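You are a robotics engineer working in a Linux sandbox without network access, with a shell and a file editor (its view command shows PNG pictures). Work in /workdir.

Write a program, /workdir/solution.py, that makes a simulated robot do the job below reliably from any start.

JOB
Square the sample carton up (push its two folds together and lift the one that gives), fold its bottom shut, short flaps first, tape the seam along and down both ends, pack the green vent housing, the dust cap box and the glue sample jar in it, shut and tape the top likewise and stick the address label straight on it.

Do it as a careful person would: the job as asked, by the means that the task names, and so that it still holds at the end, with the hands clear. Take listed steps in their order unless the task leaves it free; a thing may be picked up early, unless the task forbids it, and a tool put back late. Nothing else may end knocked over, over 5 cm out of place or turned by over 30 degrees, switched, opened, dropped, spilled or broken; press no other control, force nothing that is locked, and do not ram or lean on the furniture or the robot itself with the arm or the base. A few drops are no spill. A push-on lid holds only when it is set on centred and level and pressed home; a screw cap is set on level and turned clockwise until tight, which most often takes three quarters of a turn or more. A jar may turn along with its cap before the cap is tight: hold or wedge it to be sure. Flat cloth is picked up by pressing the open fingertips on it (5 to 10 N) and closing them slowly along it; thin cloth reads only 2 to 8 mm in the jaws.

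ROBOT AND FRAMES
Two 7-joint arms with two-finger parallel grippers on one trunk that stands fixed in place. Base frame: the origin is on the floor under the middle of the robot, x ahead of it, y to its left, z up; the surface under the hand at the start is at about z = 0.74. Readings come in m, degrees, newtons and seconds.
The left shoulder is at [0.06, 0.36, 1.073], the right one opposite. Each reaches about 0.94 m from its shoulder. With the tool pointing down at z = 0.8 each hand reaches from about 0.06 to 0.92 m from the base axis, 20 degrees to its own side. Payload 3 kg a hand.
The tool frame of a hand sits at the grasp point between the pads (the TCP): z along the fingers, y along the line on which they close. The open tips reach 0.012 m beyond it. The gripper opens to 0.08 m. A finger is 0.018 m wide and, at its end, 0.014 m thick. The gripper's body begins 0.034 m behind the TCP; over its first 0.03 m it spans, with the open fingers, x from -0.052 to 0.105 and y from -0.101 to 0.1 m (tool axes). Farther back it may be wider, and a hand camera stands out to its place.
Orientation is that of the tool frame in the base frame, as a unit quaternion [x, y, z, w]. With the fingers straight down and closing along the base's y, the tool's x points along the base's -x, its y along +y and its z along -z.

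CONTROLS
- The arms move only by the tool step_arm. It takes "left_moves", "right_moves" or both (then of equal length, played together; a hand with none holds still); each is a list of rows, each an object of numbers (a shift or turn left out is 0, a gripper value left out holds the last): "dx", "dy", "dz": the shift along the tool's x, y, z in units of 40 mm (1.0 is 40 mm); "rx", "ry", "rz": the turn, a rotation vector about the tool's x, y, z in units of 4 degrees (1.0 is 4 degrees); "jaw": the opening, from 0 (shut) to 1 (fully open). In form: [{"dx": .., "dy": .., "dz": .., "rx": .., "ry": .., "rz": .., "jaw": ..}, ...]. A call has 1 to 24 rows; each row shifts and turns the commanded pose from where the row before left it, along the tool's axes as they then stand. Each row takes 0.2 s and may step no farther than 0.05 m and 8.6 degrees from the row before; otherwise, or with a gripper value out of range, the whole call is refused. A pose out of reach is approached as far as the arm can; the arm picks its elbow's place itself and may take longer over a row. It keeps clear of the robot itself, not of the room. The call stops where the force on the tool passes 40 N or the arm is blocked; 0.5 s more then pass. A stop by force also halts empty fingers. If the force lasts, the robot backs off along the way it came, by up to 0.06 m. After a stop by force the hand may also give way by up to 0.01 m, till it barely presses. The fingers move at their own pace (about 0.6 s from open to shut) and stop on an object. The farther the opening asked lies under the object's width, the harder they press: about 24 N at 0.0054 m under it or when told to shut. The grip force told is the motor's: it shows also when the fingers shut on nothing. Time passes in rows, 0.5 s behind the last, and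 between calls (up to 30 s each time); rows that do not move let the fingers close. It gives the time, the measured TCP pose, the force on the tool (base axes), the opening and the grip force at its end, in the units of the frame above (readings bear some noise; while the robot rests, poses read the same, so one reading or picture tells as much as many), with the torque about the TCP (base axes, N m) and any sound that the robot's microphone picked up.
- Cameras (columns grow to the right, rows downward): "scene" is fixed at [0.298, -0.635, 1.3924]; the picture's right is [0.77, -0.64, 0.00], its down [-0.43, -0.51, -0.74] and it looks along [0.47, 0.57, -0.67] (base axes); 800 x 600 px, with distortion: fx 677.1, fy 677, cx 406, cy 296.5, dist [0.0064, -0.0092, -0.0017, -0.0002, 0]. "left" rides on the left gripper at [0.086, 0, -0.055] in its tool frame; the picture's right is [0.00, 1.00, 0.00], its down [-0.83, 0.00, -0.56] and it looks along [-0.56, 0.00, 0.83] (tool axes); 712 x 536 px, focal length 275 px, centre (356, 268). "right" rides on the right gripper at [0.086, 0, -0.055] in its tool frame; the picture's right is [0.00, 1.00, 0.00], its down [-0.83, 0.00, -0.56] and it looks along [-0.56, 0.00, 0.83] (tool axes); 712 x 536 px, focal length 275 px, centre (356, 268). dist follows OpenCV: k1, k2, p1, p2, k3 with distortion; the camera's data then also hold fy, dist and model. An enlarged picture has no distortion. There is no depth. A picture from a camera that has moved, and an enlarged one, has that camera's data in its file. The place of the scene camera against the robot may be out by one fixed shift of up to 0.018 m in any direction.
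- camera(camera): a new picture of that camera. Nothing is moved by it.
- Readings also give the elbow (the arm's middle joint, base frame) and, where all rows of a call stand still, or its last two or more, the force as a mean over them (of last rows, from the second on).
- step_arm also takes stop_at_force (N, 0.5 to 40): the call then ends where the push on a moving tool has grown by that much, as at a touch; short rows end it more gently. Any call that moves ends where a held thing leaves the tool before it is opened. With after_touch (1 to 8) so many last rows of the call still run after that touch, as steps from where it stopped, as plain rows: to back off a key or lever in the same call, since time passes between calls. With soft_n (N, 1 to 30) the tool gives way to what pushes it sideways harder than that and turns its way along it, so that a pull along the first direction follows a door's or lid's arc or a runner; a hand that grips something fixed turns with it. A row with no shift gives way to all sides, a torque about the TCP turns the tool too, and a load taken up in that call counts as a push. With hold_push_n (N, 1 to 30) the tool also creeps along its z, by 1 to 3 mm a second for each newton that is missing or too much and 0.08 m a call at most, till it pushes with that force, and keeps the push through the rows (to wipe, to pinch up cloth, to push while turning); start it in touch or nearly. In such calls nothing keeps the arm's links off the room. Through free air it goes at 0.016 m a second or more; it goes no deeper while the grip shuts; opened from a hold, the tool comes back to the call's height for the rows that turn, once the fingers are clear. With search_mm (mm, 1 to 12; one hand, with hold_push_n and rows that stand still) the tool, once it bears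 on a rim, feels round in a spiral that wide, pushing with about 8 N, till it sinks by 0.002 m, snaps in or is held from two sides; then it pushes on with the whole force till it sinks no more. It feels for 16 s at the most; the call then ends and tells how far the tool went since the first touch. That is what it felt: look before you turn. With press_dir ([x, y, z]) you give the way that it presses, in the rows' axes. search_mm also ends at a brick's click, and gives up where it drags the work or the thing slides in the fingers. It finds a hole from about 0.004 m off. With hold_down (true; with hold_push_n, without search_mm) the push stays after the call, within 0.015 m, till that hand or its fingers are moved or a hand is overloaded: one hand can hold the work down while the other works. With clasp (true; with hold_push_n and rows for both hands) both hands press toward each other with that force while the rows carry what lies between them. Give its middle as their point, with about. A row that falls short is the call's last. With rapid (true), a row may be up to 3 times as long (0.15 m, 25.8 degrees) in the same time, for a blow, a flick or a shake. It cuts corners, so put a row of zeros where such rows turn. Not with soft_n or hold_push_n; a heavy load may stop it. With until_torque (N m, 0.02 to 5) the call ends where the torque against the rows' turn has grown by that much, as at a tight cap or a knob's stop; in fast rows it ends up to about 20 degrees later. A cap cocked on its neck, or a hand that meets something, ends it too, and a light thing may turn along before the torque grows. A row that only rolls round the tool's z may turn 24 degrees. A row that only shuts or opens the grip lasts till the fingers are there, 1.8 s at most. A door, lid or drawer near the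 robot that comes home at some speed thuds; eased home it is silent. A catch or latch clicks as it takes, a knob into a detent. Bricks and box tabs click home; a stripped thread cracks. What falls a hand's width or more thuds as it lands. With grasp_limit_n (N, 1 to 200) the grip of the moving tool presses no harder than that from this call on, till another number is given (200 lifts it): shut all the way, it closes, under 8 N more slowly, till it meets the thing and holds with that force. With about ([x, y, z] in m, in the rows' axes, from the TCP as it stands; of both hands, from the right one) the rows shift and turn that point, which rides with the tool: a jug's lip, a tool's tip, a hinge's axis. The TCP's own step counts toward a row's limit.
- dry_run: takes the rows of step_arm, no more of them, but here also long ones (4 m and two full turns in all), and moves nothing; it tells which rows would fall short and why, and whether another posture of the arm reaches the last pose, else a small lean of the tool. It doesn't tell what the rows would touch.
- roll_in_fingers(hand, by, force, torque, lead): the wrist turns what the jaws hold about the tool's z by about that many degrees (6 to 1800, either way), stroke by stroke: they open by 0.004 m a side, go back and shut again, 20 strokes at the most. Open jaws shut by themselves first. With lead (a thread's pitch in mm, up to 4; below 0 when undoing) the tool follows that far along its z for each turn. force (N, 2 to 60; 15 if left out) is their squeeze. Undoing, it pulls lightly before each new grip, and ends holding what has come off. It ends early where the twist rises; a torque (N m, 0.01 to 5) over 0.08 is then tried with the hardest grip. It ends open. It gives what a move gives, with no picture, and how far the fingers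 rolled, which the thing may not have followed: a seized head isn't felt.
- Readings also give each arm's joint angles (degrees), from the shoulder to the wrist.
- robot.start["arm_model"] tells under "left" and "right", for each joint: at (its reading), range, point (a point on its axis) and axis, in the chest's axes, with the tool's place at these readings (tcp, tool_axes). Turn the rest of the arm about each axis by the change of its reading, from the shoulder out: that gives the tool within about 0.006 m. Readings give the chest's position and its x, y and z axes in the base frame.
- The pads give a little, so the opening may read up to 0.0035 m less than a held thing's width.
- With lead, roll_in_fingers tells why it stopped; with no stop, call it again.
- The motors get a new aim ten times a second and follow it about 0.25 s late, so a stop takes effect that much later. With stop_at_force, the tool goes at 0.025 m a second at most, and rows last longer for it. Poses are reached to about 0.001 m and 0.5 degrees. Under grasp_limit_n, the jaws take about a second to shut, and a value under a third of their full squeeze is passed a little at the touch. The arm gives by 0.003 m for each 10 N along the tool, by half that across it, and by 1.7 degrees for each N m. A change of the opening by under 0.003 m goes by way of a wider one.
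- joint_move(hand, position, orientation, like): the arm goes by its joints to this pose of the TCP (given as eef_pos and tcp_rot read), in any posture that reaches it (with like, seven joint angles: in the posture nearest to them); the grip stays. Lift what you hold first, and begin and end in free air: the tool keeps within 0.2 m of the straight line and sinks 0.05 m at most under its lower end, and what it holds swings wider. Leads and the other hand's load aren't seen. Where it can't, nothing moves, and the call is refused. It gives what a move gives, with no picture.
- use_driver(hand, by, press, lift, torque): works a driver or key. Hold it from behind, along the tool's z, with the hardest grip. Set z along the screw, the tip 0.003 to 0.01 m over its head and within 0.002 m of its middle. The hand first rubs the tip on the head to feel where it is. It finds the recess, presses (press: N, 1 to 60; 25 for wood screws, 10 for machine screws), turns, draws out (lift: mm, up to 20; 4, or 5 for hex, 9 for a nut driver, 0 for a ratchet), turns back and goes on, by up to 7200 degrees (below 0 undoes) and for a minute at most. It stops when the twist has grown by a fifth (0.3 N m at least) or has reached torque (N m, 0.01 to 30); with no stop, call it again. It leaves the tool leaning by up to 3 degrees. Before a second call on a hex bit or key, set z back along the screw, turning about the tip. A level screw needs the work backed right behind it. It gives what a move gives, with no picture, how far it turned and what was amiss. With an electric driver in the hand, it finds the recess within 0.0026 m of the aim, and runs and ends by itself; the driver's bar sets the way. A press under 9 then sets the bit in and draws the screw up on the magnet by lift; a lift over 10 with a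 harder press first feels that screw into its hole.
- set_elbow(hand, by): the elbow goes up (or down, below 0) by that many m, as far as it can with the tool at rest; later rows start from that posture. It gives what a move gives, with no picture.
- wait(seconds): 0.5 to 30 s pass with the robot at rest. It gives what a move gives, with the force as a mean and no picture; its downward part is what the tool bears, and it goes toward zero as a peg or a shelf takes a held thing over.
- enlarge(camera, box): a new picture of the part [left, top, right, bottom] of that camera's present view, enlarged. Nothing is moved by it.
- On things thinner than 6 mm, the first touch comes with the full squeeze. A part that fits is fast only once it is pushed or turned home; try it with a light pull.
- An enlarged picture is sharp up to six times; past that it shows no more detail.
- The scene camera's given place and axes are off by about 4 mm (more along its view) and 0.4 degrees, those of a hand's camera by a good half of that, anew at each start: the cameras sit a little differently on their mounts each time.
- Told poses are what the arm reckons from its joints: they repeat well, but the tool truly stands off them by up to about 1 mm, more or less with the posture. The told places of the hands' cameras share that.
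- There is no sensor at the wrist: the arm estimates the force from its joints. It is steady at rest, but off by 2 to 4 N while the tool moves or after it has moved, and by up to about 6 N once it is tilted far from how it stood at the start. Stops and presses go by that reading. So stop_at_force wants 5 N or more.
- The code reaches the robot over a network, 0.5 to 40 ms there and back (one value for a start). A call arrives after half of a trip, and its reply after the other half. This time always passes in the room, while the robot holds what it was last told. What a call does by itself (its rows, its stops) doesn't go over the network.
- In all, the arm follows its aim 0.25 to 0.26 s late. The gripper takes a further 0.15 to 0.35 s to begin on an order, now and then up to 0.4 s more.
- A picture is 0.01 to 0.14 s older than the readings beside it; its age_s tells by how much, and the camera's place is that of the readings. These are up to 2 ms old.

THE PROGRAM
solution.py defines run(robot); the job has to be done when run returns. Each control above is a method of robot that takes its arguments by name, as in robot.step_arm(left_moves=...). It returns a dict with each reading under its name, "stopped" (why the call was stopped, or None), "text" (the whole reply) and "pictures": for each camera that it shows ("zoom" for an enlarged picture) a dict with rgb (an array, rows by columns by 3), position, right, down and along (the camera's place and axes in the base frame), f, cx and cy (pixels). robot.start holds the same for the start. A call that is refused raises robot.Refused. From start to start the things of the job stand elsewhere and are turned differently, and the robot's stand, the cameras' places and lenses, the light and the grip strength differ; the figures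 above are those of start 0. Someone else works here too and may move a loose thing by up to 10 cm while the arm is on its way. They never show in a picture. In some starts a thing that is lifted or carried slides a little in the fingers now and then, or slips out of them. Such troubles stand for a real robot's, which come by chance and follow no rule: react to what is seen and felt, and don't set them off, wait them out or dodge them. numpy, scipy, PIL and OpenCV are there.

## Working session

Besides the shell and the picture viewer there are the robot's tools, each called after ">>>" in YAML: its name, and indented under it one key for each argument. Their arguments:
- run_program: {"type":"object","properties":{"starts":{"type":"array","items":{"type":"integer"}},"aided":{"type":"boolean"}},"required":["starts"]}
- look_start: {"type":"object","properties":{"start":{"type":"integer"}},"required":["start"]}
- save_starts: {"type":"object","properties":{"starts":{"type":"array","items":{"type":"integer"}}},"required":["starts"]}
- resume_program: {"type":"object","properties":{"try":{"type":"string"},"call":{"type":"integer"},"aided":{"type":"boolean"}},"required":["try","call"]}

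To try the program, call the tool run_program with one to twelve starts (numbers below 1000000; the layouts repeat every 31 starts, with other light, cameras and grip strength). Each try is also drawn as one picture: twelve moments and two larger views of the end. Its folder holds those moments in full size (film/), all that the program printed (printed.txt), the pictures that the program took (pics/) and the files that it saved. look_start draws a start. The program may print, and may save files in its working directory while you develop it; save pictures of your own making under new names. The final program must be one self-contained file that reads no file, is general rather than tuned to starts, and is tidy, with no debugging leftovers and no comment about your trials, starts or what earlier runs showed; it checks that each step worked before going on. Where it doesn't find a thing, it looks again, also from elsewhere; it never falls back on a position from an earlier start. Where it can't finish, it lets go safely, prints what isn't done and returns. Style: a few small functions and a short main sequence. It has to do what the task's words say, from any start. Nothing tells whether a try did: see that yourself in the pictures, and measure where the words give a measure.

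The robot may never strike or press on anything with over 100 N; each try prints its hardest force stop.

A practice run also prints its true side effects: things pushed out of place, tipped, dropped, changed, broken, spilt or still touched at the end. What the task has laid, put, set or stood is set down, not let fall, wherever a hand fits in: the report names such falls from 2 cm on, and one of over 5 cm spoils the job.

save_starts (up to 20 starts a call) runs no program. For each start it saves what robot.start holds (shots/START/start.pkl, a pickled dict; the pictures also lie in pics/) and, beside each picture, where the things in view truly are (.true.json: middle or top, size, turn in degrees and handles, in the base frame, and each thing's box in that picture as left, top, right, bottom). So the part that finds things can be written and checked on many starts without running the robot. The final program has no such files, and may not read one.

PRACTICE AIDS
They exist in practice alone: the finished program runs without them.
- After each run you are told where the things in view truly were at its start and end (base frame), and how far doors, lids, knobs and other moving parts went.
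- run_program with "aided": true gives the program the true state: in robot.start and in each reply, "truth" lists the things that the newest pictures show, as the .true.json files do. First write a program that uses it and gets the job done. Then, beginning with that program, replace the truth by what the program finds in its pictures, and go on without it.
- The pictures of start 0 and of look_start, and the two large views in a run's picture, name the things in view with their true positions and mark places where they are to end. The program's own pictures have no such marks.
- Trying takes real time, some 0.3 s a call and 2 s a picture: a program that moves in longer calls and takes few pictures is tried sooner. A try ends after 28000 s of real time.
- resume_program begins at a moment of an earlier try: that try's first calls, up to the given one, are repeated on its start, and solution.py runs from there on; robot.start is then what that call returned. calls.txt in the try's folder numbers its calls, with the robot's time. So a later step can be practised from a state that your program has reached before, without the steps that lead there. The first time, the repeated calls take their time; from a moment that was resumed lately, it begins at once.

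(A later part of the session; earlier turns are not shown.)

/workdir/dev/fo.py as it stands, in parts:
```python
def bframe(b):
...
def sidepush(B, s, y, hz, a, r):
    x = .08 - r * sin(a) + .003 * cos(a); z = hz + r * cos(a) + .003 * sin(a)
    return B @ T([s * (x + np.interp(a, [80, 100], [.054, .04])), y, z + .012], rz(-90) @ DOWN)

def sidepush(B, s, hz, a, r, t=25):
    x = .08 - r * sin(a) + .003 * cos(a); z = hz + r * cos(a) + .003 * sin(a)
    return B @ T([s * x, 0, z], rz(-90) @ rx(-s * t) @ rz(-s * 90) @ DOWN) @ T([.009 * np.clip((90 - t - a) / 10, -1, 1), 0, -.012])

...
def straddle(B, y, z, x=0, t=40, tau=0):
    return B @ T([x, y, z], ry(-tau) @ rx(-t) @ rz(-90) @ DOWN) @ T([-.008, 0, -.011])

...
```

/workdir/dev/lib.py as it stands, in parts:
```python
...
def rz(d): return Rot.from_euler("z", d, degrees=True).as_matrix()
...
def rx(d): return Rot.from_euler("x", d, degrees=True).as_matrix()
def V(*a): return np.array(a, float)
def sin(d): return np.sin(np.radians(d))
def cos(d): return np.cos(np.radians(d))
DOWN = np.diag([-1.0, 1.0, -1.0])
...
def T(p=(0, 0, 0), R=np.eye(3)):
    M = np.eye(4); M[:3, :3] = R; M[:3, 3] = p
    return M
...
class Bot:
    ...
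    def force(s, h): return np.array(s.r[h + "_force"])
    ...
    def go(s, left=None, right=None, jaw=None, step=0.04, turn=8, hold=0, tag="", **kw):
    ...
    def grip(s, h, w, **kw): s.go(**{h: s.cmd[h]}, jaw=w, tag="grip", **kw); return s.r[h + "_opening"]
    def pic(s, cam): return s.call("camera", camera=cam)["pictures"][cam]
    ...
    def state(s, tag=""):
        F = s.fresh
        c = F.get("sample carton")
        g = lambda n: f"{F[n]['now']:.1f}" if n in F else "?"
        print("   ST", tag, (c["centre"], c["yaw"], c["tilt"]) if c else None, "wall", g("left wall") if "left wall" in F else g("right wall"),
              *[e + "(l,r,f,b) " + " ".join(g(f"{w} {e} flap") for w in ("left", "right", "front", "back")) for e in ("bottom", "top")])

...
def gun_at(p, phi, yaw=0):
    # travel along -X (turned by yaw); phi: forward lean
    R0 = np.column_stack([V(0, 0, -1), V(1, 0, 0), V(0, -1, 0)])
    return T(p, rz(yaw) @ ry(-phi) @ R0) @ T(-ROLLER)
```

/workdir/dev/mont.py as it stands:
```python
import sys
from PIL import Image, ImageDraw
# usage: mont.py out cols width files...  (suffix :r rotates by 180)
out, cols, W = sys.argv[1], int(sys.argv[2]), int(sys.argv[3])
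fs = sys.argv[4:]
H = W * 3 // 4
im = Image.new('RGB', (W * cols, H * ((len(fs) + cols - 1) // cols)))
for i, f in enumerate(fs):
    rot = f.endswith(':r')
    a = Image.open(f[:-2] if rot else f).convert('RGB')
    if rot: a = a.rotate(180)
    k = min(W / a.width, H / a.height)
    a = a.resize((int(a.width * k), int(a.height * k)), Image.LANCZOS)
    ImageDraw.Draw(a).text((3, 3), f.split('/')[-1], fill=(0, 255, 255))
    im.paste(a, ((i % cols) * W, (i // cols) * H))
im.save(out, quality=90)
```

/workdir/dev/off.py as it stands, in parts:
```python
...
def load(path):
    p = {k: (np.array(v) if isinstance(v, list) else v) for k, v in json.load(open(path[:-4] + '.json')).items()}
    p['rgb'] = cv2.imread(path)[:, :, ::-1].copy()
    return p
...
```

View /workdir/runs/028_start17/film.png

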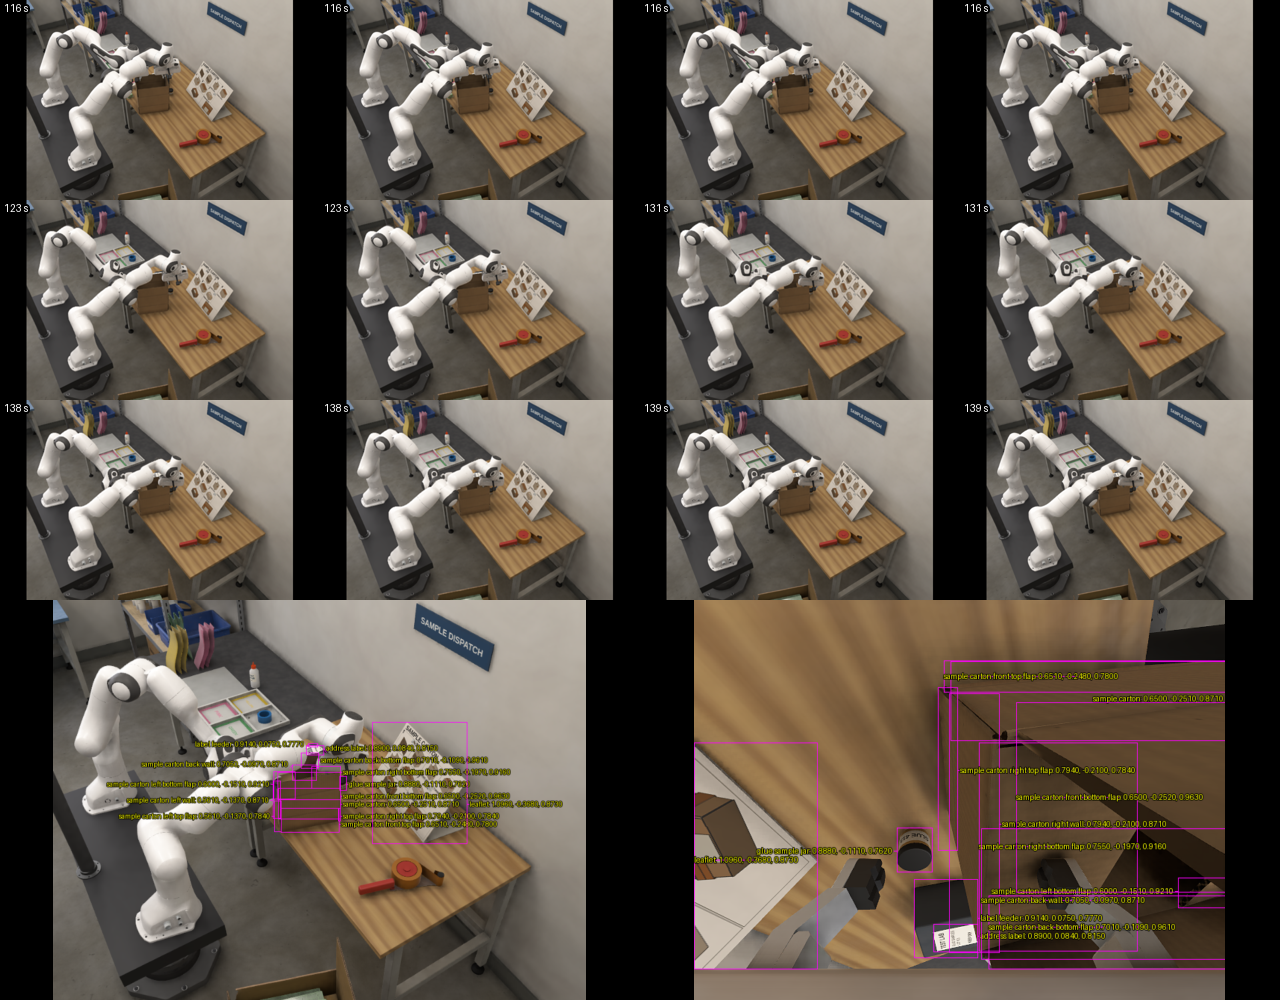

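```bash
cd /workdir && for r in 017 018 019 020; do echo == $r; cut -c1-200 runs/${r}_start17/printed.txt | tr -d "'" | tr -s ' ' | sed -E 's/ q\[.*\]//; s/top\(.*//' | tail -22; done; sed -n '/^def run/,$p' runs/018_start17/solution.py | head -30
```

```text
== 017
#9 104s grip r [ 800 -251 981] e[0 0 1] a0.3 F[-1 0 -2] o0.0302
#10 105s r [ 800 -251 1041] e[0 0 1] a0.4 F[0 0 0] o0.0302
 B [ 0.691 -0.2 0.871] 64.7
#11 107s l [ 526 -70 1056] e[ 7 48 6] a14.4 F[-1 1 0] o0.0801 right hand out of reach, approached as far as the arm can: row 7 (row 7: the arm is stretched; short b
#11 107s r [ 839 -271 1047] e[-24 10 -3] a0.3 F[ 0 0 -2] o0.0801 right hand out of reach, approached as far as the arm can: row 7 (row 7: the arm is stretched; short
Traceback (most recent call last):
 File "solution.py", line 172, in run
 try: _run(robot)
 ~~~~^^^^^^^
 File "solution.py", line 158, in run
 b.go(left=out(1, .31), right=out(-1, .31), jaw=.08)
 ~~~~^^^^^^^^^^^^^^^^^^^^^^^^^^^^^^^^^^^^^^^^^^^^^^^
 File "solution.py", line 76, in go
 if "out of reach" in r["text"]: raise RuntimeError(r["text"][r["text"].index("out of reach"):][:500])
 ^^^^^^^^^^^^^^^^^^^^^^^^^^^^^^^^^^^^^^^^^^^^^^^^^^^^^^^^^^^^^^^^^^^^^
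RuntimeError: out of reach, approached as far as the arm can: row 7 (row 7: the arm is stretched; short by 0.01 m and 0.0 degrees)
left joints allow a turn about the tools z of: [340.0, -20.0]
right joints allow a turn about the tools z of: [180.0, -150.0]
chest position: [-0.0001, -0.0001, 1.0731]
chest axes: [[1.0, -0.0001, 0.0], [0.0001, 1.0, 0.0], [0.0, 0.0, 1.0]]

 
== 018
#8 114s short45 l [ 563 -140 971] e[ 1 -1 5] a1.3 F[-3 1 7] o0.0801
#8 114s short45 r [ 819 -261 969] e[-1 0 3] a0.4 F[0 0 7] o0.0801
 ST ([0.656, -0.275, 0.871], -25.0, 90) wall 90.1 bottom(l,r,f,b) 41.2 43.1 0.1 0.0 
#9 116s short12 l [ 542 -130 983] e[ 1 -1 0] a0.5 F[-1 0 1] o0.0801
#9 116s short12 r [ 840 -271 982] e[-1 0 -1] a0.2 F[-1 0 -1] o0.0801
 ST ([0.656, -0.274, 0.871], -25.0, 90) wall 90.1 bottom(l,r,f,b) 18.4 19.5 0.1 0.0 
#10 119s short90 l [ 574 -145 935] e[0 0 2] a0.7 F[-3 0 4] o0.0795
#10 119s short90 r [ 807 -256 934] e[ 0 -1 1] a0.4 F[1 0 3] o0.0795
 ST ([0.655, -0.275, 0.871], -26.0, 90) wall 90.2 bottom(l,r,f,b) 84.9 86.5 0.0 0.0 
#11 123s short12 l [ 542 -129 984] e[1 0 0] a0.5 F[0 0 0] o0.0801
#11 123s short12 r [ 840 -271 983] e[-1 0 0] a0.2 F[-1 0 0] o0.0801
 ST ([0.655, -0.275, 0.871], -25.0, 90) wall 90.2 bottom(l,r,f,b) 43.1 44.0 0.0 0.0 
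#12 128s short125 l [ 577 -147 915] e[ 1 -1 4] a1.4 F[-5 2 9] o0.0798
#12 128s short125 r [ 806 -255 915] e[ 0 -1 5] a0.9 F[5 0 7] o0.0798
 ST ([0.655, -0.276, 0.871], -25.0, 90) wall 90.2 bottom(l,r,f,b) 114.0 115.4 0.5 0.0 
#14 132s short40 l [ 561 -138 969] e[ 1 -1 1] a0.5 F[-1 -1 0] o0.0801
#14 132s short40 r [ 821 -262 968] e[-1 0 0] a0.2 F[0 1 0] o0.0801
 ST ([0.655, -0.279, 0.871], -25.0, 90) wall 89.7 bottom(l,r,f,b) 60.7 61.2 -0.5 0.0 
#15 133s l [ 561 -138 1031] e[1 0 1] a0.5 F[-2 0 0] o0.0801
#15 133s r [ 821 -262 1030] e[-1 0 0] a0.3 F[ 0 -2 -2] o0.0801
 ST ([0.655, -0.279, 0.871], -25.0, 90) wall 89.7 bottom(l,r,f,b) 60.7 61.2 -0.5 0.0 
 
== 019
 B [ 0.69 -0.205 0.871] 64.7
#3 138s l [ 727 -98 1045] e[-11 6 -2] a13.0 F[-3 2 -1] o0.0599 left hand out of reach, approached as far as the arm can: row 23 (row 23: the arm is stretched; shor
#3 138s r [ 648 -309 1047] e[ 6 -3 1] a1.9 F[1 1 1] o0.0599 left hand out of reach, approached as far as the arm can: row 23 (row 23: the arm is stretched; short by 0.
^^^^^^^^^^^^^^^^^^^^^^^^^^^^^^^^^^^^^^^^^^^^^^^^^^^^^^^^^^^^^^^^^^^^^^^^^^^^^^^^^^^^^^^^^^^^^^^^^^^^^^^^^^^^^^^^^^^^^^^^^^^^^^^^^^^^^^^
 File "solution.py", line 76, in go
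 if "out of reach" in r["text"]: raise RuntimeError(r["text"][r["text"].index("out of reach"):][:500])
 ^^^^^^^^^^^^^^^^^^^^^^^^^^^^^^^^^^^^^^^^^^^^^^^^^^^^^^^^^^^^^^^^^^^^^
RuntimeError: out of reach, approached as far as the arm can: row 23 (row 23: the arm is stretched; short by 0.006 m and 6.0 degrees)
right_eef_pos: [0.6481, -0.3091, 1.0471]
right_tcp_rot: [-0.524, 0.828, 0.106, 0.17]
right_force: [1.2, 1.2, 0.6]
right_moment: [0.05, 0.08, -0.03]
right_opening: 0.0599
right_gripper_force: 0.1
right_joint angles: [-34.9, 5.3, 36.1, 120.5, 24.1, 47.2, -79.0]
right_elbow: [0.1663, -0.3749, 1.382]
left joints allow a turn about the tools z of: [140.0, -190.0]
right joints allow

 
== 020
 ST ([0.656, -0.279, 0.871], -25.0, 90) wall 89.9 bottom(l,r,f,b) 60.7 61.2 5.1 5.1 
#6 144s long20 l [ 730 -120 992] e[ 9 15 7] a1.1 F[ 5 25 9] o0.0
#6 144s long20 r [ 654 -286 987] e[ -3 -11 4] a0.2 F[-16 -23 7] o0.0602
 ST ([0.658, -0.277, 0.871], -25.0, 90) wall 89.9 bottom(l,r,f,b) 60.8 61.2 5.2 5.2 
#7 145s long30 l [ 732 -118 992] e[15 23 11] a1.5 F[-2 3 2] o0.0 stopped in row 4 (right hand): the force on the tool passed its limit at 45 N (the readings are from 
#7 145s long30 r [ 656 -286 985] e[ -4 -18 8] a0.3 F[-3 -2 -1] o0.0599 stopped in row 4 (right hand): the force on the tool passed its limit at 45 N (the readings are
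back (most recent call last):
 File "solution.py", line 178, in run
 try: _run(robot)
 ~~~~^^^^^^^
 File "solution.py", line 171, in run
 sweep(a0, a1)
 ~~~~~^^^^^^^^
 File "solution.py", line 169, in sweep
 b.go(left=[sidepush(B, 1, hz, a, R(a)) for a in aa], right=[sidepush(B, -1, hz, a, R(a)) for a in aa], hold=2, tag=f"long{a1}"); b.state()
 ~~~~^^^^^^^^^^^^^^^^^^^^^^^^^^^^^^^^^^^^^^^^^^^^^^^^^^^^^^^^^^^^^^^^^^^^^^^^^^^^^^^^^^^^^^^^^^^^^^^^^^^^^^^^^^^^^^^^^^^^^^^^^^^
 File "solution.py", line 77, in go
 if r["stopped"] and "as was asked" not in r["stopped"]: raise RuntimeError(r["stopped"])
 ^^^^^^^^^^^^^^^^^^^^^^^^^^^^^^^^
RuntimeError: stopped in row 4 (right hand): the force on the tool passed its limit at 45 N (the readings are from after the stop); the commanded pose is now the measured one

 
def run(robot):
    b = Bot(robot)
    b.pic("scene")
    B = T([.691, -.2, TABLE], rz(64.7))
    hz = .178
    out = lambda s, z, y=.145: B @ T([0, s * y, z], DOWN)
    b.go(left=out(1, .29), right=out(-1, .29), jaw=0)
    b.go(left=out(1, .25), right=out(-1, .25))
    b.pic("left"); b.pic("right")
    b.go(left=out(1, .245, .166), right=out(-1, .245, .166))
    b.go(left=out(1, .245, .166), right=out(-1, .245, .166), jaw=.08, hold=3); b.state()
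    R = lambda a: np.interp(a, [0, 90], [.056, .038])
    def sweep(a0, a1):
        aa = np.linspace(a0, a1, int(abs(a1 - a0) / 6) + 1)
        b.go(left=[endpush(B, 1, hz, a, R(a)) for a in aa], right=[endpush(B, -1, hz, a, R(a)) for a in aa], hold=2, tag=f"short{a1}"); b.state()
    for a0, a1 in ((12, 45), (45, 12), (12, 90), (90, 12), (12, 125), (125, 40)):
        sweep(a0, a1)
        if a1 == 125: b.pic("scene")
    b.go(left=out(1, .29), right=out(-1, .29))
    b.pic("scene"); b.pic("left"); b.pic("right"); b.state()

_run = run
def run(robot):
    try: _run(robot)
    except Exception:
        import traceback; print(traceback.format_exc()[-900:])
    print(" " * 3200)
```

```bash
cd /workdir && cat > dev/e2.py <<'EOF'

def run(robot):
    b = Bot(robot)
    b.pic("scene"); b.pic("right")
    B = bframe(b); hz = .178
    out = lambda s, z, y=.145: B @ T([0, s * y, z], DOWN)
    b.go(left=out(1, .29), right=out(-1, .29), jaw=0)
    b.go(left=out(1, .25), right=out(-1, .25))
    b.go(left=out(1, .235, .176), right=out(-1, .235, .176))
    b.go(left=out(1, .235, .176), right=out(-1, .235, .176), jaw=.08, hold=3); b.state()
    R = lambda a: np.interp(a, [0, 70, 100, 160], [.045, .038, .028, .028])
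    def push(s, a):
        r = R(a)
        y = .12 - r * sin(a) + .003 * cos(a); z = hz + r * cos(a) + .003 * sin(a)
        return B @ T([0, s * y, z], rx(-s * np.interp(a, [10, 80, 120], [0, 10, 5])) @ DOWN) @ T([0, s * np.interp(a, [70, 100], [.054, .04]), -.012])
    def sweep(a0, a1):
        aa = np.linspace(a0, a1, int(abs(a1 - a0) / 6) + 2)
        b.go(left=[push(1, a) for a in aa], right=[push(-1, a) for a in aa], hold=2, tag=f"short{a1}"); b.state()
    for a0, a1 in ((0, 90), (90, 110), (110, 125), (125, 140), (140, 155), (155, 170), (170, 185)):
        sweep(a0, a1)
        if np.linalg.norm(b.force("right")) > 28: break
    b.pic("scene")
    sweep(a1, 60)
    b.go(left=out(1, .29), right=out(-1, .29))
    b.pic("scene"); b.state()
EOF
./mk dev/fo.py dev/e2.py
```

```text
(no output)
```

>>> resume_program:
  try: "022_start17"
  call: 67
  aided: true

```text
start 17: the program ran to its end; ended at 144 s after 17 calls; force stops 0; side effects: none; picture: runs/030_start17/film.png
truly, at the start (base frame, m): sample carton middle [0.687, -0.195, 0.742], turned -98.0 degrees; green vent housing middle [0.57, 0.078, 0.755], turned -88.0 degrees; sample carton inside top [0.643, -0.189, 0.823], turned -98.0 degrees; dust cap box middle [0.677, 0.145, 0.758], turned -1.0 degrees; glue sample jar middle [0.888, -0.111, 0.762], turned -27.0 degrees; address label middle [0.89, 0.084, 0.815], turned -110.0 degrees; sample carton back bottom flap middle [0.574, -0.341, 0.751], turned to 0.0 degrees (shut 90.0, open 0.0); sample carton right bottom flap middle [0.573, -0.381, 0.745], turned to -0.0 degrees (shut 90.0, open 0.0); sample carton back wall middle [0.665, -0.353, 0.751], turned to 178.0 degrees (shut 90.0, open 0.0); sample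 carton right wall middle [0.659, -0.393, 0.745], turned to 2.0 degrees (shut 90.0, open 0.0); sample carton front bottom flap middle [0.597, -0.182, 0.742], turned to 0.0 degrees (shut 90.0, open 0.0); sample carton left bottom flap middle [0.606, -0.143, 0.748], turned to 0.0 degrees (shut 90.0, open 0.0); sample carton back top flap middle [0.755, -0.366, 0.751], turned to 0.0 degrees (shut 90.0, open 0.0); sample carton right top flap middle [0.746, -0.405, 0.745], turned to -0.0 degrees (shut 90.0, open 0.0); sample carton left wall middle [0.693, -0.155, 0.748], turned to 2.0 degrees (shut 90.0, open 0.0); sample carton front top flap middle [0.778, -0.208, 0.742], turned to 0.0 degrees (shut 90.0, open 0.0)
truly, at the end (base frame, m): sample carton middle [0.648, -0.236, 0.871], turned -21.0 degrees; green vent housing middle [0.57, 0.078, 0.755], turned -88.0 degrees; sample carton inside top [0.678, -0.16, 0.916], turned -21.0 degrees; dust cap box middle [0.677, 0.145, 0.758], turned -1.0 degrees; glue sample jar middle [0.888, -0.111, 0.762], turned -27.0 degrees; address label middle [0.89, 0.084, 0.815], turned -110.0 degrees; sample carton left bottom flap middle [0.603, -0.131, 0.915], turned to 94.1 degrees (shut 90.0, open 0.0); sample carton right bottom flap middle [0.755, -0.19, 0.913], turned to 96.7 degrees (shut 90.0, open 0.0); sample carton right wall middle [0.793, -0.205, 0.871], turned to 89.2 degrees (shut 90.0, open 0.0); sample carton left wall middle [0.566, -0.116, 0.871], turned to 89.2 degrees (shut 90.0, open 0.0); sample carton front bottom flap middle [0.648, -0.236, 0.963], turned to 0.0 degrees (shut 90.0, open 0.0); sample carton back bottom flap middle [0.71, -0.084, 0.963], turned to 0.0 degrees (shut 90.0, open 0.0); sample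 carton back wall middle [0.71, -0.084, 0.871], turned to 90.8 degrees (shut 90.0, open 0.0); sample carton right top flap middle [0.793, -0.205, 0.784], turned to -0.0 degrees (shut 90.0, open 0.0); sample carton left top flap middle [0.566, -0.116, 0.784], turned to -0.0 degrees (shut 90.0, open 0.0); sample carton front top flap middle [0.648, -0.236, 0.78], turned to 0.5 degrees (shut 90.0, open 0.0)
truly, parts that move: sample carton back bottom flap turns from 90 (shut) to 0 (open) degrees: 0 at the start, 0 to 0 on the way, 0 at the end; sample carton right bottom flap turns from 90 (shut) to 0 (open) degrees: -0 at the start, -0 to 172 on the way, 96.7 at the end; sample carton back wall turns from 90 (shut) to 0 (open) degrees: 178 at the start, 90.2 to 178 on the way, 90.8 at the end; sample carton right wall turns from 90 (shut) to 0 (open) degrees: 2 at the start, 2 to 89.8 on the way, 89.2 at the end; sample carton front bottom flap turns from 90 (shut) to 0 (open) degrees: 0 at the start, 0 to 0.1 on the way, 0 at the end; sample carton left bottom flap turns from 90 (shut) to 0 (open) degrees: 0 at the start, 0 to 172 on the way, 94.1 at the end; sample carton back top flap turns from 90 (shut) to 0 (open) degrees: 0 at the start, 0 to 0.4 on the way, 0.4 at the end; sample carton right top flap turns from 90 (shut) to 0 (open) degrees: -0 at the start, -0 to -0 on the way, -0 at the end
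```

```bash
cd /workdir && ./pr 150 | sed -E 's/ q\[.*\]//; s/top\(.*//' | tail -32
```

```text
#5 120s l [516 -96 975] e[-1 -1 0] a0.3 F[ 0 -1 0] o0.0
#5 120s r [ 844 -226 975] e[ 0 -1 0] a0.4 F[-1 0 0] o0.0
#6 122s l [516 -96 975] e[-1 -1 0] a0.3 F[-2 0 -1] o0.0798
#6 122s r [ 844 -225 975] e[0 0 0] a0.5 F[ 1 0 -2] o0.0795
 ST ([0.65, -0.236, 0.871], -22.0, 90) wall 89.7 bottom(l,r,f,b) 8.8 8.6 0.1 0.0 
#7 126s short90 l [ 554 -112 930] e[-1 -2 4] a0.5 F[-3 2 9] o0.0798
#7 126s short90 r [ 805 -210 931] e[0 0 5] a0.5 F[ 1 -1 6] o0.0795
 ST ([0.649, -0.236, 0.871], -22.0, 90) wall 89.7 bottom(l,r,f,b) 80.7 80.9 0.0 0.0 
#8 128s short110 l [ 556 -112 923] e[ 0 -1 4] a0.9 F[-2 3 9] o0.0798
#8 128s short110 r [ 804 -209 924] e[0 0 5] a0.5 F[-2 0 4] o0.0798
 ST ([0.649, -0.236, 0.871], -22.0, 90) wall 89.7 bottom(l,r,f,b) 95.8 96.6 0.0 0.0 
#9 130s short125 l [ 555 -111 917] e[ 1 -2 4] a0.8 F[2 0 7] o0.0801
#9 130s short125 r [ 806 -210 916] e[-1 1 3] a0.5 F[-4 2 5] o0.0801
 ST ([0.649, -0.236, 0.871], -22.0, 90) wall 89.7 bottom(l,r,f,b) 109.6 113.7 0.0 0.0 
#10 131s short140 l [ 551 -110 910] e[ 2 -2 3] a0.8 F[ 5 -3 5] o0.0801
#10 131s short140 r [ 810 -211 909] e[-1 1 2] a0.5 F[-4 4 3] o0.0801
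 ST ([0.649, -0.236, 0.871], -22.0, 90) wall 89.7 bottom(l,r,f,b) 125.1 129.6 0.0 0.0 
#11 133s short155 l [ 546 -107 904] e[ 2 -1 2] a0.4 F[ 4 -3 4] o0.0801
#11 133s short155 r [ 815 -213 904] e[-1 1 1] a0.6 F[-5 0 2] o0.0801
 ST ([0.649, -0.235, 0.871], -22.0, 90) wall 89.5 bottom(l,r,f,b) 141.3 145.8 0.0 0.0 
#12 135s short170 l [ 540 -105 901] e[ 2 -1 1] a0.4 F[ 5 -2 1] o0.0801
#12 135s short170 r [ 821 -215 899] e[-1 2 0] a0.5 F[-6 2 0] o0.0801
 ST ([0.647, -0.235, 0.871], -22.0, 90) wall 89.4 bottom(l,r,f,b) 153.8 164.0 0.0 0.0 
#13 136s short185 l [ 534 -102 899] e[ 2 -1 0] a0.3 F[ 8 -4 -1] o0.0801
#13 136s short185 r [ 826 -217 898] e[-2 3 0] a0.8 F[-10 5 1] o0.0801
 ST ([0.65, -0.235, 0.872], -21.0, 90) wall 89.6 bottom(l,r,f,b) 172.0 172.0 0.0 0.0 
#15 143s short60 l [ 547 -107 945] e[0 0 0] a0.5 F[-2 -1 1] o0.0801
#15 143s short60 r [ 813 -214 945] e[ 0 -1 0] a0.2 F[ 1 -2 1] o0.0795
 ST ([0.648, -0.236, 0.871], -21.0, 90) wall 89.2 bottom(l,r,f,b) 94.1 96.7 0.0 0.0 
#16 144s l [ 545 -107 1029] e[ 0 -1 -1] a0.3 F[-3 0 0] o0.0801
#16 144s r [ 816 -214 1029] e[ 1 0 -1] a0.2 F[ 0 -1 -2] o0.0795
 ST ([0.648, -0.236, 0.871], -21.0, 90) wall 89.2 bottom(l,r,f,b) 94.1 96.7 0.0 0.0 
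```

```bash
cd /workdir; sed -n '/^def run/,$p' runs/009_start21/solution.py | head -50; sed -n '/^def run/,$p' runs/010_start21/solution.py | head -40; cat dev/kin.py; grep -h -o '"name": "tape[^}]*}' shots/17/pics/*.true.json | head; python3 -c "
import json,glob
for f in glob.glob('shots/17/pics/*.true.json'):
    d=json.load(open(f))
    print(f,[t for t in (d if isinstance(d,list) else d['things']) if 'carton' not in t['name']])"
```

```text
def run(robot):
    b = Bot(robot)
    c = b.T["sample carton"]
    C = T([c["centre"][0], c["centre"][1], TABLE], rz(c["yaw"] + 90))
    def tip(p, R): return C @ T(p, R) @ T([0, 0, -0.012])
    RL = rx(-12) @ rz(-90) @ DOWN
    b.go(right=T([.7, -.6, .95], DOWN), left=tip([0, .04, .06], RL), jaw=0.08)
    b.pic("right")
    g = b.T.get("red tape gun", dict(centre=[0.828, -0.596, 0.769], yaw=21))
    G = T(g["centre"], rz(g["yaw"]))
    H = T([-.04, -.017, 0], DOWN)
    def gs():
        g = b.fresh.get("red tape gun")
        if g: print("   GUN slip", np.round(1000 * (inv(b.pose("right") @ inv(H)) @ np.r_[g["centre"], 1])[:3]), "M", b.r["right_moment"], [(k, v) for k, v in b.fresh.items() if "tape" in k and "gun" not in k])
    b.go(right=T([0, 0, .06]) @ G @ H, jaw=.06)
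    b.go(right=G @ H, step=.02, hold=2)
    b.grip("right", 0); print(b.r["right_gripper_force"]); b.pic("right"); gs()
    b.go(right=T([0, 0, .05]) @ G @ H, step=.01, hold=3); b.pic("scene"); gs()
    b.go(right=T([.65, -.5, .95], DOWN)); b.go(right=gun_at([.65, -.33, .85], 0) @ H)
    b.go(right=gun_at([.76, -.33, .85], 20) @ H, turn=6); b.pic("left"); gs()
    b.go(left=tip([0, .04, .012], RL), step=.02)
    b.go(left=tip([0, .04, 0.002], RL), step=.004, hold=2)
    b.go(right=gun_at([.76, -.28, .775], 20) @ H, step=.02, hold=2); b.pic("left"); gs()
    for z in (.765, .762, .759):
        b.go(right=gun_at([.76, -.33, z], 20) @ H, step=.003, hold=2); gs()
    b.zoom("left", [.74, -.28, .77], .08)
    for x in (.74, .70, .66):
        b.go(right=gun_at([x, -.28, .759], 20) @ H, step=.005, hold=2); gs()
        b.zoom("left", [x + .02, -.28, .77], .09)
    b.pic("scene")
    for phi in (0, -15, -25, -35):
        b.go(right=[gun_at([x, -.28, .760], a) @ H for a in np.linspace(phi + 10, phi, 4)], step=.01, hold=2); gs()
        b.zoom("left", [x + .02, -.28, .77], .09)
    b.go(right=gun_at([x - .02, -.28, .79], phi) @ H, step=.005, hold=2); gs()
    b.zoom("left", [x + .02, -.28, .77], .09)
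    b.pic("scene")

_run = run
def run(robot):
    try: _run(robot)
    except Exception:
        import traceback; print(traceback.format_exc()[-900:])
    print(" " * 3200)
def run(robot):
    b = Bot(robot)
    g = lambda x, z, a: gun_at([x, -.28, z], a) @ H
    b.go(right=[g(.64, .80, a) for a in (-30, -20, -10, 0)])
    last = 0
    for phi, x0, x1 in ((0, .68, .62), (0, .62, .68), (-38, .66, .62), (60, .74, .68), (60, .68, .74)):
        b.go(right=[g(x0, .80, a) for a in np.linspace(last, phi, 8)] + [g(x0, .77, phi)]); last = phi
        b.go(right=g(x0, .757, phi), step=.003, hold=8, tag="press")
        b.go(right=g(x1, .757, phi), step=.005, tag="drag"); print(b.r["right_moment"])
        b.go(right=g(x1, .772, phi), step=.005, tag="lift")
        b.zoom("left", [(x0 + x1) / 2, -.28, .765], .07)
        b.go(right=g(x1, .80, phi))

_run = run
def run(robot):
    try: _run(robot)
    except Exception:
        import traceback; print(traceback.format_exc()[-900:])
    print(" " * 3200)
# offline Panda kinematics in the robot's joint readings
import numpy as np
LO = np.radians([-164, -99, -164, 6, -164, -33, -209]); HI = np.radians([164, 99, 164, 174, 164, 179, 119])
DH = [(0, 0, 0), (0, 0, -1), (0, .316, 1), (.0825, 0, 1), (-.0825, .384, -1), (0, 0, 1), (.088, 0, 1)]
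MIR = np.diag([1., -1, 1, 1])
def frames(q, h):
    s = [q[0], q[1], q[2], -q[3], q[4], np.pi - q[5], q[6]]
    M = np.eye(4); M[:3, 3] = (.06, -.36, 1.073); out = []
    for (a, d, al), t in zip(DH, s):
        c, n = np.cos(t), np.sin(t); ca = 1 - abs(al)
        M = M @ np.array([[c, -n, 0, a], [n * ca, c * ca, -al, -al * d], [n * al, c * al, ca, ca * d], [0, 0, 0, 1]])
        out.append(M)
    out.append(M @ np.array([[-1., 0, 0, 0], [0, -1, 0, 0], [0, 0, 1, .207], [0, 0, 0, 1]]))
    return out if h == "right" else [MIR @ F @ MIR for F in out]
SG = np.array([1, 1, 1, -1, 1, -1, 1])
def ik(M, q, h, it=30, null=0.05):
    if h == "left": M = MIR @ M @ MIR
    q = np.array(q, float); lo = LO.copy(); lo[3] = np.radians(20)
    for k in range(it):
        F = frames(q, "right"); E = F[-1]
        Z = np.array([f[:3, 2] for f in F[:7]]) * SG[:, None]; O = np.array([f[:3, 3] for f in F[:7]])
        J = np.vstack([np.cross(Z, E[:3, 3] - O).T, Z.T * .3])
        e = np.r_[M[:3, 3] - E[:3, 3], .3 * Rot.from_matrix(M[:3, :3] @ E[:3, :3].T).as_rotvec()]
        Ji = J.T @ np.linalg.inv(J @ J.T + 2e-4 * np.eye(6))
        u = (2 * q - lo - HI) / (HI - lo)
        dq = Ji @ e
        if k < it - 3:
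            n = np.linalg.svd(J)[2][-1]; dq = dq - n * np.clip(n @ (u ** 5 * 3 + .15 * u), -1, 1) * null
        dq *= min(1, .3 / (abs(dq).max() + 1e-9))
        q = np.clip(q + dq, lo, HI)
    return q, np.linalg.norm(e)
HOME = np.radians([5, 20, 3, 110, 0, 50, 0])
def track(path, h, q=HOME, show=True, names=None):
    A = frames(q, h)[-1]; worst = 0; marg = 999
    for i, B in enumerate(path):
        n = int(max(1, dist(A, B) / .04, ang(A, B) / 10)); w = 0; m = 999
        for k in range(n):
            q, e = ik(blend(A, B, (k + 1) / n), q, h, 8); w = max(w, e)
            lo = LO.copy(); lo[3] = np.radians(27); m = min(m, np.degrees(np.minimum(q - lo, HI - q).min()))
        A = B; worst = max(worst, w); marg = min(marg, m)
        if show:
            F = frames(q, h)
            print(names[i] if names else i, f"err {w*1000:.0f} marg {m:.0f}", np.degrees(q).round().astype(int), "elbow", F[3][:3, 3].round(2), "wrist", F[5][:3, 3].round(2))
    return q, worst, marg
shots/17/pics/000_scene.true.json [{'name': 'green vent housing', 'centre': [0.57, 0.078, 0.755], 'size': [0.11, 0.054, 0.03], 'yaw': -88.0, 'tilt': 0, 'foot_top_z': [0.74, 0.77], 'box': [287, 265, 317, 297]}, {'name': 'dust cap box', 'centre': [0.677, 0.145, 0.758], 'size': [0.09, 0.05, 0.036], 'yaw': -1.0, 'tilt': 0, 'foot_top_z': [0.74, 0.776], 'box': [313, 261, 332, 268]}, {'name': 'glue sample jar', 'centre': [0.888, -0.111, 0.762], 'size': [0.047, 0.047, 0.045], 'yaw': -27.0, 'tilt': 0, 'foot_top_z': [0.74, 0.785], 'box': [424, 264, 440, 285]}, {'name': 'address label', 'centre': [0.89, 0.084, 0.815], 'size': [0.076, 0.114, 0.0], 'yaw': -110.0, 'tilt': 0, 'foot_top_z': [0.814, 0.816], 'box': [376, 216, 418, 236]}]
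shots/17/pics/000_right.true.json [{'name': 'green vent housing', 'centre': [0.57, 0.078, 0.755], 'size': [0.11, 0.054, 0.03], 'yaw': -88.0, 'tilt': 0, 'foot_top_z': [0.74, 0.77], 'box': [622, 180, 712, 226]}, {'name': 'dust cap box', 'centre': [0.677, 0.145, 0.758], 'size': [0.09, 0.05, 0.036], 'yaw': -1.0, 'tilt': 0, 'foot_top_z': [0.74, 0.776], 'box': [638, 241, 712, 304]}, {'name': 'glue sample jar', 'centre': [0.888, -0.111, 0.762], 'size': [0.047, 0.047, 0.045], 'yaw': -27.0, 'tilt': 0, 'foot_top_z': [0.74, 0.785]}, {'name': 'address label', 'centre': [0.89, 0.084, 0.815], 'size': [0.076, 0.114, 0.0], 'yaw': -110.0, 'tilt': 0, 'foot_top_z': [0.814, 0.816], 'box': [559, 366, 643, 410]}]
shots/17/pics/000_left.true.json [{'name': 'green vent housing', 'centre': [0.57, 0.078, 0.755], 'size': [0.11, 0.054, 0.03], 'yaw': -88.0, 'tilt': 0, 'foot_top_z': [0.74, 0.77], 'box': [216, 143, 306, 189]}, {'name': 'dust cap box', 'centre': [0.677, 0.145, 0.758], 'size': [0.09, 0.05, 0.036], 'yaw': -1.0, 'tilt': 0, 'foot_top_z': [0.74, 0.776], 'box': [296, 208, 335, 271]}, {'name': 'glue sample jar', 'centre': [0.888, -0.111, 0.762], 'size': [0.047, 0.047, 0.045], 'yaw': -27.0, 'tilt': 0, 'foot_top_z': [0.74, 0.785], 'box': [177, 320, 212, 352]}, {'name': 'address label', 'centre': [0.89, 0.084, 0.815], 'size': [0.076, 0.114, 0.0], 'yaw': -110.0, 'tilt': 0, 'foot_top_z': [0.814, 0.816], 'box': [263, 333, 318, 381]}]
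```

```bash
cd /workdir && ls runs/00[789]*/pics runs/010*/pics | grep png | tr '\n' ' '; ls v
```

```text
000_left.png 000_right.png 000_scene.png 006_left.png 007_right.png 008_scene.png 027_scene.png 032_scene.png 000_left.png 000_right.png 000_scene.png 002_right.png 007_right.png 009_scene.png 012_left.png 017_left.png 022_zoom.png 024_zoom.png 026_zoom.png 028_zoom.png 029_scene.png 031_zoom.png 034_zoom.png 036_zoom.png 038_zoom.png 041_zoom.png 042_scene.png 000_left.png 000_right.png 000_scene.png 002_right.png 007_right.png 010_scene.png 015_left.png 020_left.png 025_zoom.png 027_zoom.png 030_zoom.png 032_zoom.png 033_scene.png 035_zoom.png 038_zoom.png 040_zoom.png 042_zoom.png 045_zoom.png 046_scene.png 053_zoom.png 060_zoom.png 068_zoom.png b.jpg
m.jpg
m2.jpg
sheet0.jpg
sheet1.jpg
```

```bash
cd /workdir && python3 dev/mont.py v/m.jpg 3 520 runs/009_start21/pics/002_right.png:r runs/009_start21/pics/020_left.png:r runs/009_start21/pics/025_zoom.png:r runs/009_start21/pics/040_zoom.png:r runs/009_start21/pics/045_zoom.png:r runs/009_start21/pics/033_scene.png
```

```text
(no output)
```

View /workdir/v/m.jpg

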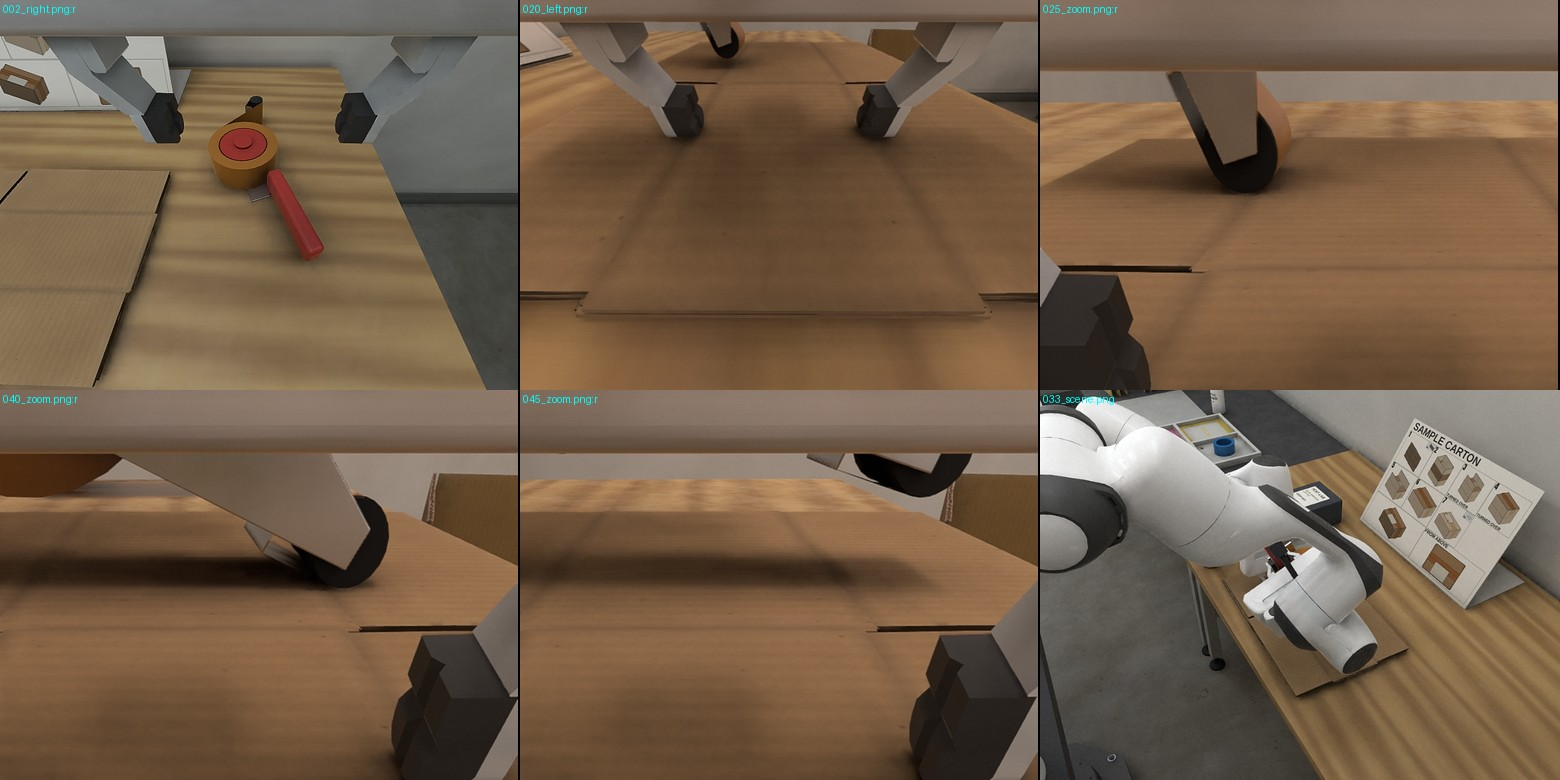

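```bash
cd /workdir && cat > dev/e2.py <<'EOF'

def run(robot):
    b = Bot(robot)
    b.pic("scene"); b.pic("right")
    B = bframe(b); hz = .178; hl = hz + .004
    up = T([0, 0, .06])
    side = lambda a, r: dict(left=sidepush(B, 1, hl, a, r), right=sidepush(B, -1, hl, a, r))
    b.go(**{h: up @ M for h, M in side(-18, .06).items()}, jaw=.06)
    b.go(**side(-18, .06)); b.state()
    R = lambda a: np.interp(a, [0, 90], [.055, .045])
    for aa in (range(0, 31, 6), range(36, 61, 6), range(66, 97, 6), range(90, 29, -10)):
        b.go(left=[side(a, R(a))["left"] for a in aa], right=[side(a, R(a))["right"] for a in aa], hold=2, tag="long"); b.state()
    b.go(**{h: up @ M for h, M in side(20, .06).items()})
    b.go(right=T([.7, -.6, .98], DOWN), left=straddle(B, .09, hl + .09), jaw=.08); b.state()
    b.pic("left")
    b.go(left=[straddle(B, .09, hl + .045, 0), straddle(B, .09, hl - .001, 0)], step=.008, hold=2, tag="straddle"); b.state()
    b.pic("left")
    b.pic("right")
    g = b.T["red tape gun"]; print(g)
    G = T(g["centre"], rz(g["yaw"]))
    b.go(right=T([0, 0, .06]) @ G @ H, jaw=.06)
    b.go(right=G @ H, step=.02, hold=2)
    b.grip("right", 0)
    b.go(right=T([0, 0, .1]) @ G @ H, step=.02)
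    yaw = np.degrees(np.arctan2(B[1, 0], B[0, 0])) - 90
    at = lambda y, z, phi, x=0: gun_at((B @ V(x, y, z, 1))[:3], phi, yaw) @ H
    b.go(right=T([.68, -.52, 1.0], DOWN))
    b.go(right=at(-.12, .15, 0, -.16))
    b.go(right=at(-.165, .13, 0, -.1))
    b.go(right=at(-.16, .13, 0), step=.02, hold=2)
    b.pic("right"); b.pic("scene"); b.pic("left"); b.state(); bframe(b)
EOF
./mk dev/fo.py dev/e2.py
```

```text
(no output)
```

>>> resume_program:
  try: "030_start17"
  call: 84
  aided: true

```text
start 17: the program ran to its end; ended at 146 s after 3 calls; force stops 0; side effects: none; picture: runs/031_start17/film.png
truly, at the start (base frame, m): sample carton middle [0.687, -0.195, 0.742], turned -98.0 degrees; green vent housing middle [0.57, 0.078, 0.755], turned -88.0 degrees; sample carton inside top [0.643, -0.189, 0.823], turned -98.0 degrees; dust cap box middle [0.677, 0.145, 0.758], turned -1.0 degrees; glue sample jar middle [0.888, -0.111, 0.762], turned -27.0 degrees; address label middle [0.89, 0.084, 0.815], turned -110.0 degrees; sample carton back bottom flap middle [0.574, -0.341, 0.751], turned to 0.0 degrees (shut 90.0, open 0.0); sample carton right bottom flap middle [0.573, -0.381, 0.745], turned to -0.0 degrees (shut 90.0, open 0.0); sample carton back wall middle [0.665, -0.353, 0.751], turned to 178.0 degrees (shut 90.0, open 0.0); sample carton right wall middle [0.659, -0.393, 0.745], turned to 2.0 degrees (shut 90.0, open 0.0); sample carton front bottom flap middle [0.597, -0.182, 0.742], turned to 0.0 degrees (shut 90.0, open 0.0); sample carton left bottom flap middle [0.606, -0.143, 0.748], turned to 0.0 degrees (shut 90.0, open 0.0); sample carton back top flap middle [0.755, -0.366, 0.751], turned to 0.0 degrees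 (shut 90.0, open 0.0); sample carton right top flap middle [0.746, -0.405, 0.745], turned to -0.0 degrees (shut 90.0, open 0.0); sample carton left wall middle [0.693, -0.155, 0.748], turned to 2.0 degrees (shut 90.0, open 0.0); sample carton front top flap middle [0.778, -0.208, 0.742], turned to 0.0 degrees (shut 90.0, open 0.0)
truly, at the end (base frame, m): sample carton middle [0.648, -0.236, 0.871], turned -21.0 degrees; green vent housing middle [0.57, 0.078, 0.755], turned -88.0 degrees; sample carton inside top [0.678, -0.16, 0.916], turned -21.0 degrees; dust cap box middle [0.677, 0.145, 0.758], turned -1.0 degrees; glue sample jar middle [0.888, -0.111, 0.762], turned -27.0 degrees; address label middle [0.89, 0.084, 0.815], turned -110.0 degrees; sample carton left bottom flap middle [0.603, -0.131, 0.915], turned to 94.1 degrees (shut 90.0, open 0.0); sample carton right bottom flap middle [0.755, -0.19, 0.913], turned to 96.7 degrees (shut 90.0, open 0.0); sample carton front bottom flap middle [0.648, -0.236, 0.963], turned to 0.0 degrees (shut 90.0, open 0.0); sample carton back bottom flap middle [0.71, -0.084, 0.963], turned to 0.0 degrees (shut 90.0, open 0.0); sample carton right wall middle [0.793, -0.205, 0.871], turned to 89.2 degrees (shut 90.0, open 0.0); sample carton left wall middle [0.566, -0.116, 0.871], turned to 89.2 degrees (shut 90.0, open 0.0); sample carton back wall middle [0.71, -0.084, 0.871], turned to 90.8 degrees (shut 90.0, open 0.0); sample carton right top flap middle [0.793, -0.205, 0.784], turned to -0.0 degrees (shut 90.0, open 0.0); sample carton left top flap middle [0.566, -0.116, 0.784], turned to -0.0 degrees (shut 90.0, open 0.0); sample carton front top flap middle [0.648, -0.236, 0.78], turned to 0.5 degrees (shut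 90.0, open 0.0)
truly, parts that move: sample carton back bottom flap turns from 90 (shut) to 0 (open) degrees: 0 at the start, 0 to 0 on the way, 0 at the end; sample carton right bottom flap turns from 90 (shut) to 0 (open) degrees: -0 at the start, -0 to 172 on the way, 96.7 at the end; sample carton back wall turns from 90 (shut) to 0 (open) degrees: 178 at the start, 90.2 to 178 on the way, 90.8 at the end; sample carton right wall turns from 90 (shut) to 0 (open) degrees: 2 at the start, 2 to 89.8 on the way, 89.2 at the end; sample carton front bottom flap turns from 90 (shut) to 0 (open) degrees: 0 at the start, 0 to 0.1 on the way, 0 at the end; sample carton left bottom flap turns from 90 (shut) to 0 (open) degrees: 0 at the start, 0 to 172 on the way, 94.1 at the end; sample carton back top flap turns from 90 (shut) to 0 (open) degrees: 0 at the start, 0 to 0.4 on the way, 0.4 at the end; sample carton right top flap turns from 90 (shut) to 0 (open) degrees: -0 at the start, -0 to -0 on the way, -0 at the end
```

```bash
cd /workdir && ./pr 190 | sed -E 's/top\(.*//' | tail -42
```

```text
runs/031_start17
 B [ 0.6795 -0.1605 0.871 ] 68.6
#3 146s l [ 588 -92 1034] e[-131 -39 -14] a133.2 F[-2 -1 0] o0.0599 q[ 84 78 -100 76 88 111 118] left hand out of reach, approached as far as the arm can: row 6 (row 6: joint 7
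#3 146s r [ 770 -227 1035] e[132 40 -11] a18.6 F[-1 -1 1] o0.0596 q[-14 35 31 80 -13 66 -51] left hand out of reach, approached as far as the arm can: row 6 (row 6: joint 7 at its end
 b.go(**{h: up @ M for h, M in side(-18, .06).items()}, jaw=.06)
 ~~~~^^^^^^^^^^^^^^^^^^^^^^^^^^^^^^^^^^^^^^^^^^^^^^^^^^^^^^^^^^^
 File "solution.py", line 76, in go
 if "out of reach" in r["text"]: raise RuntimeError(r["text"][r["text"].index("out of reach"):][:500])
 ^^^^^^^^^^^^^^^^^^^^^^^^^^^^^^^^^^^^^^^^^^^^^^^^^^^^^^^^^^^^^^^^^^^^^
RuntimeError: out of reach, approached as far as the arm can: row 6 (row 6: joint 7 at its end (1 is at the shoulder); short by 0.003 m and 3.0 degrees)
right_eef_pos: [0.7695, -0.2269, 1.0346]
right_tcp_rot: [-0.561, 0.826, 0.031, 0.046]
right_force: [-1.3, -0.7, 0.8]
right_moment: [0.01, -0.16, 0.05]
right_opening: 0.0596
right_gripper_force: 0.2
right_joint angles: [-13.5, 34.8, 30.8, 80.1, -12.9, 65.9, -51.4]
right_elbow: [0.3019, -0.3749, 1.2918]
left joints allow a turn about the tools z of: [330.0, 0.
```

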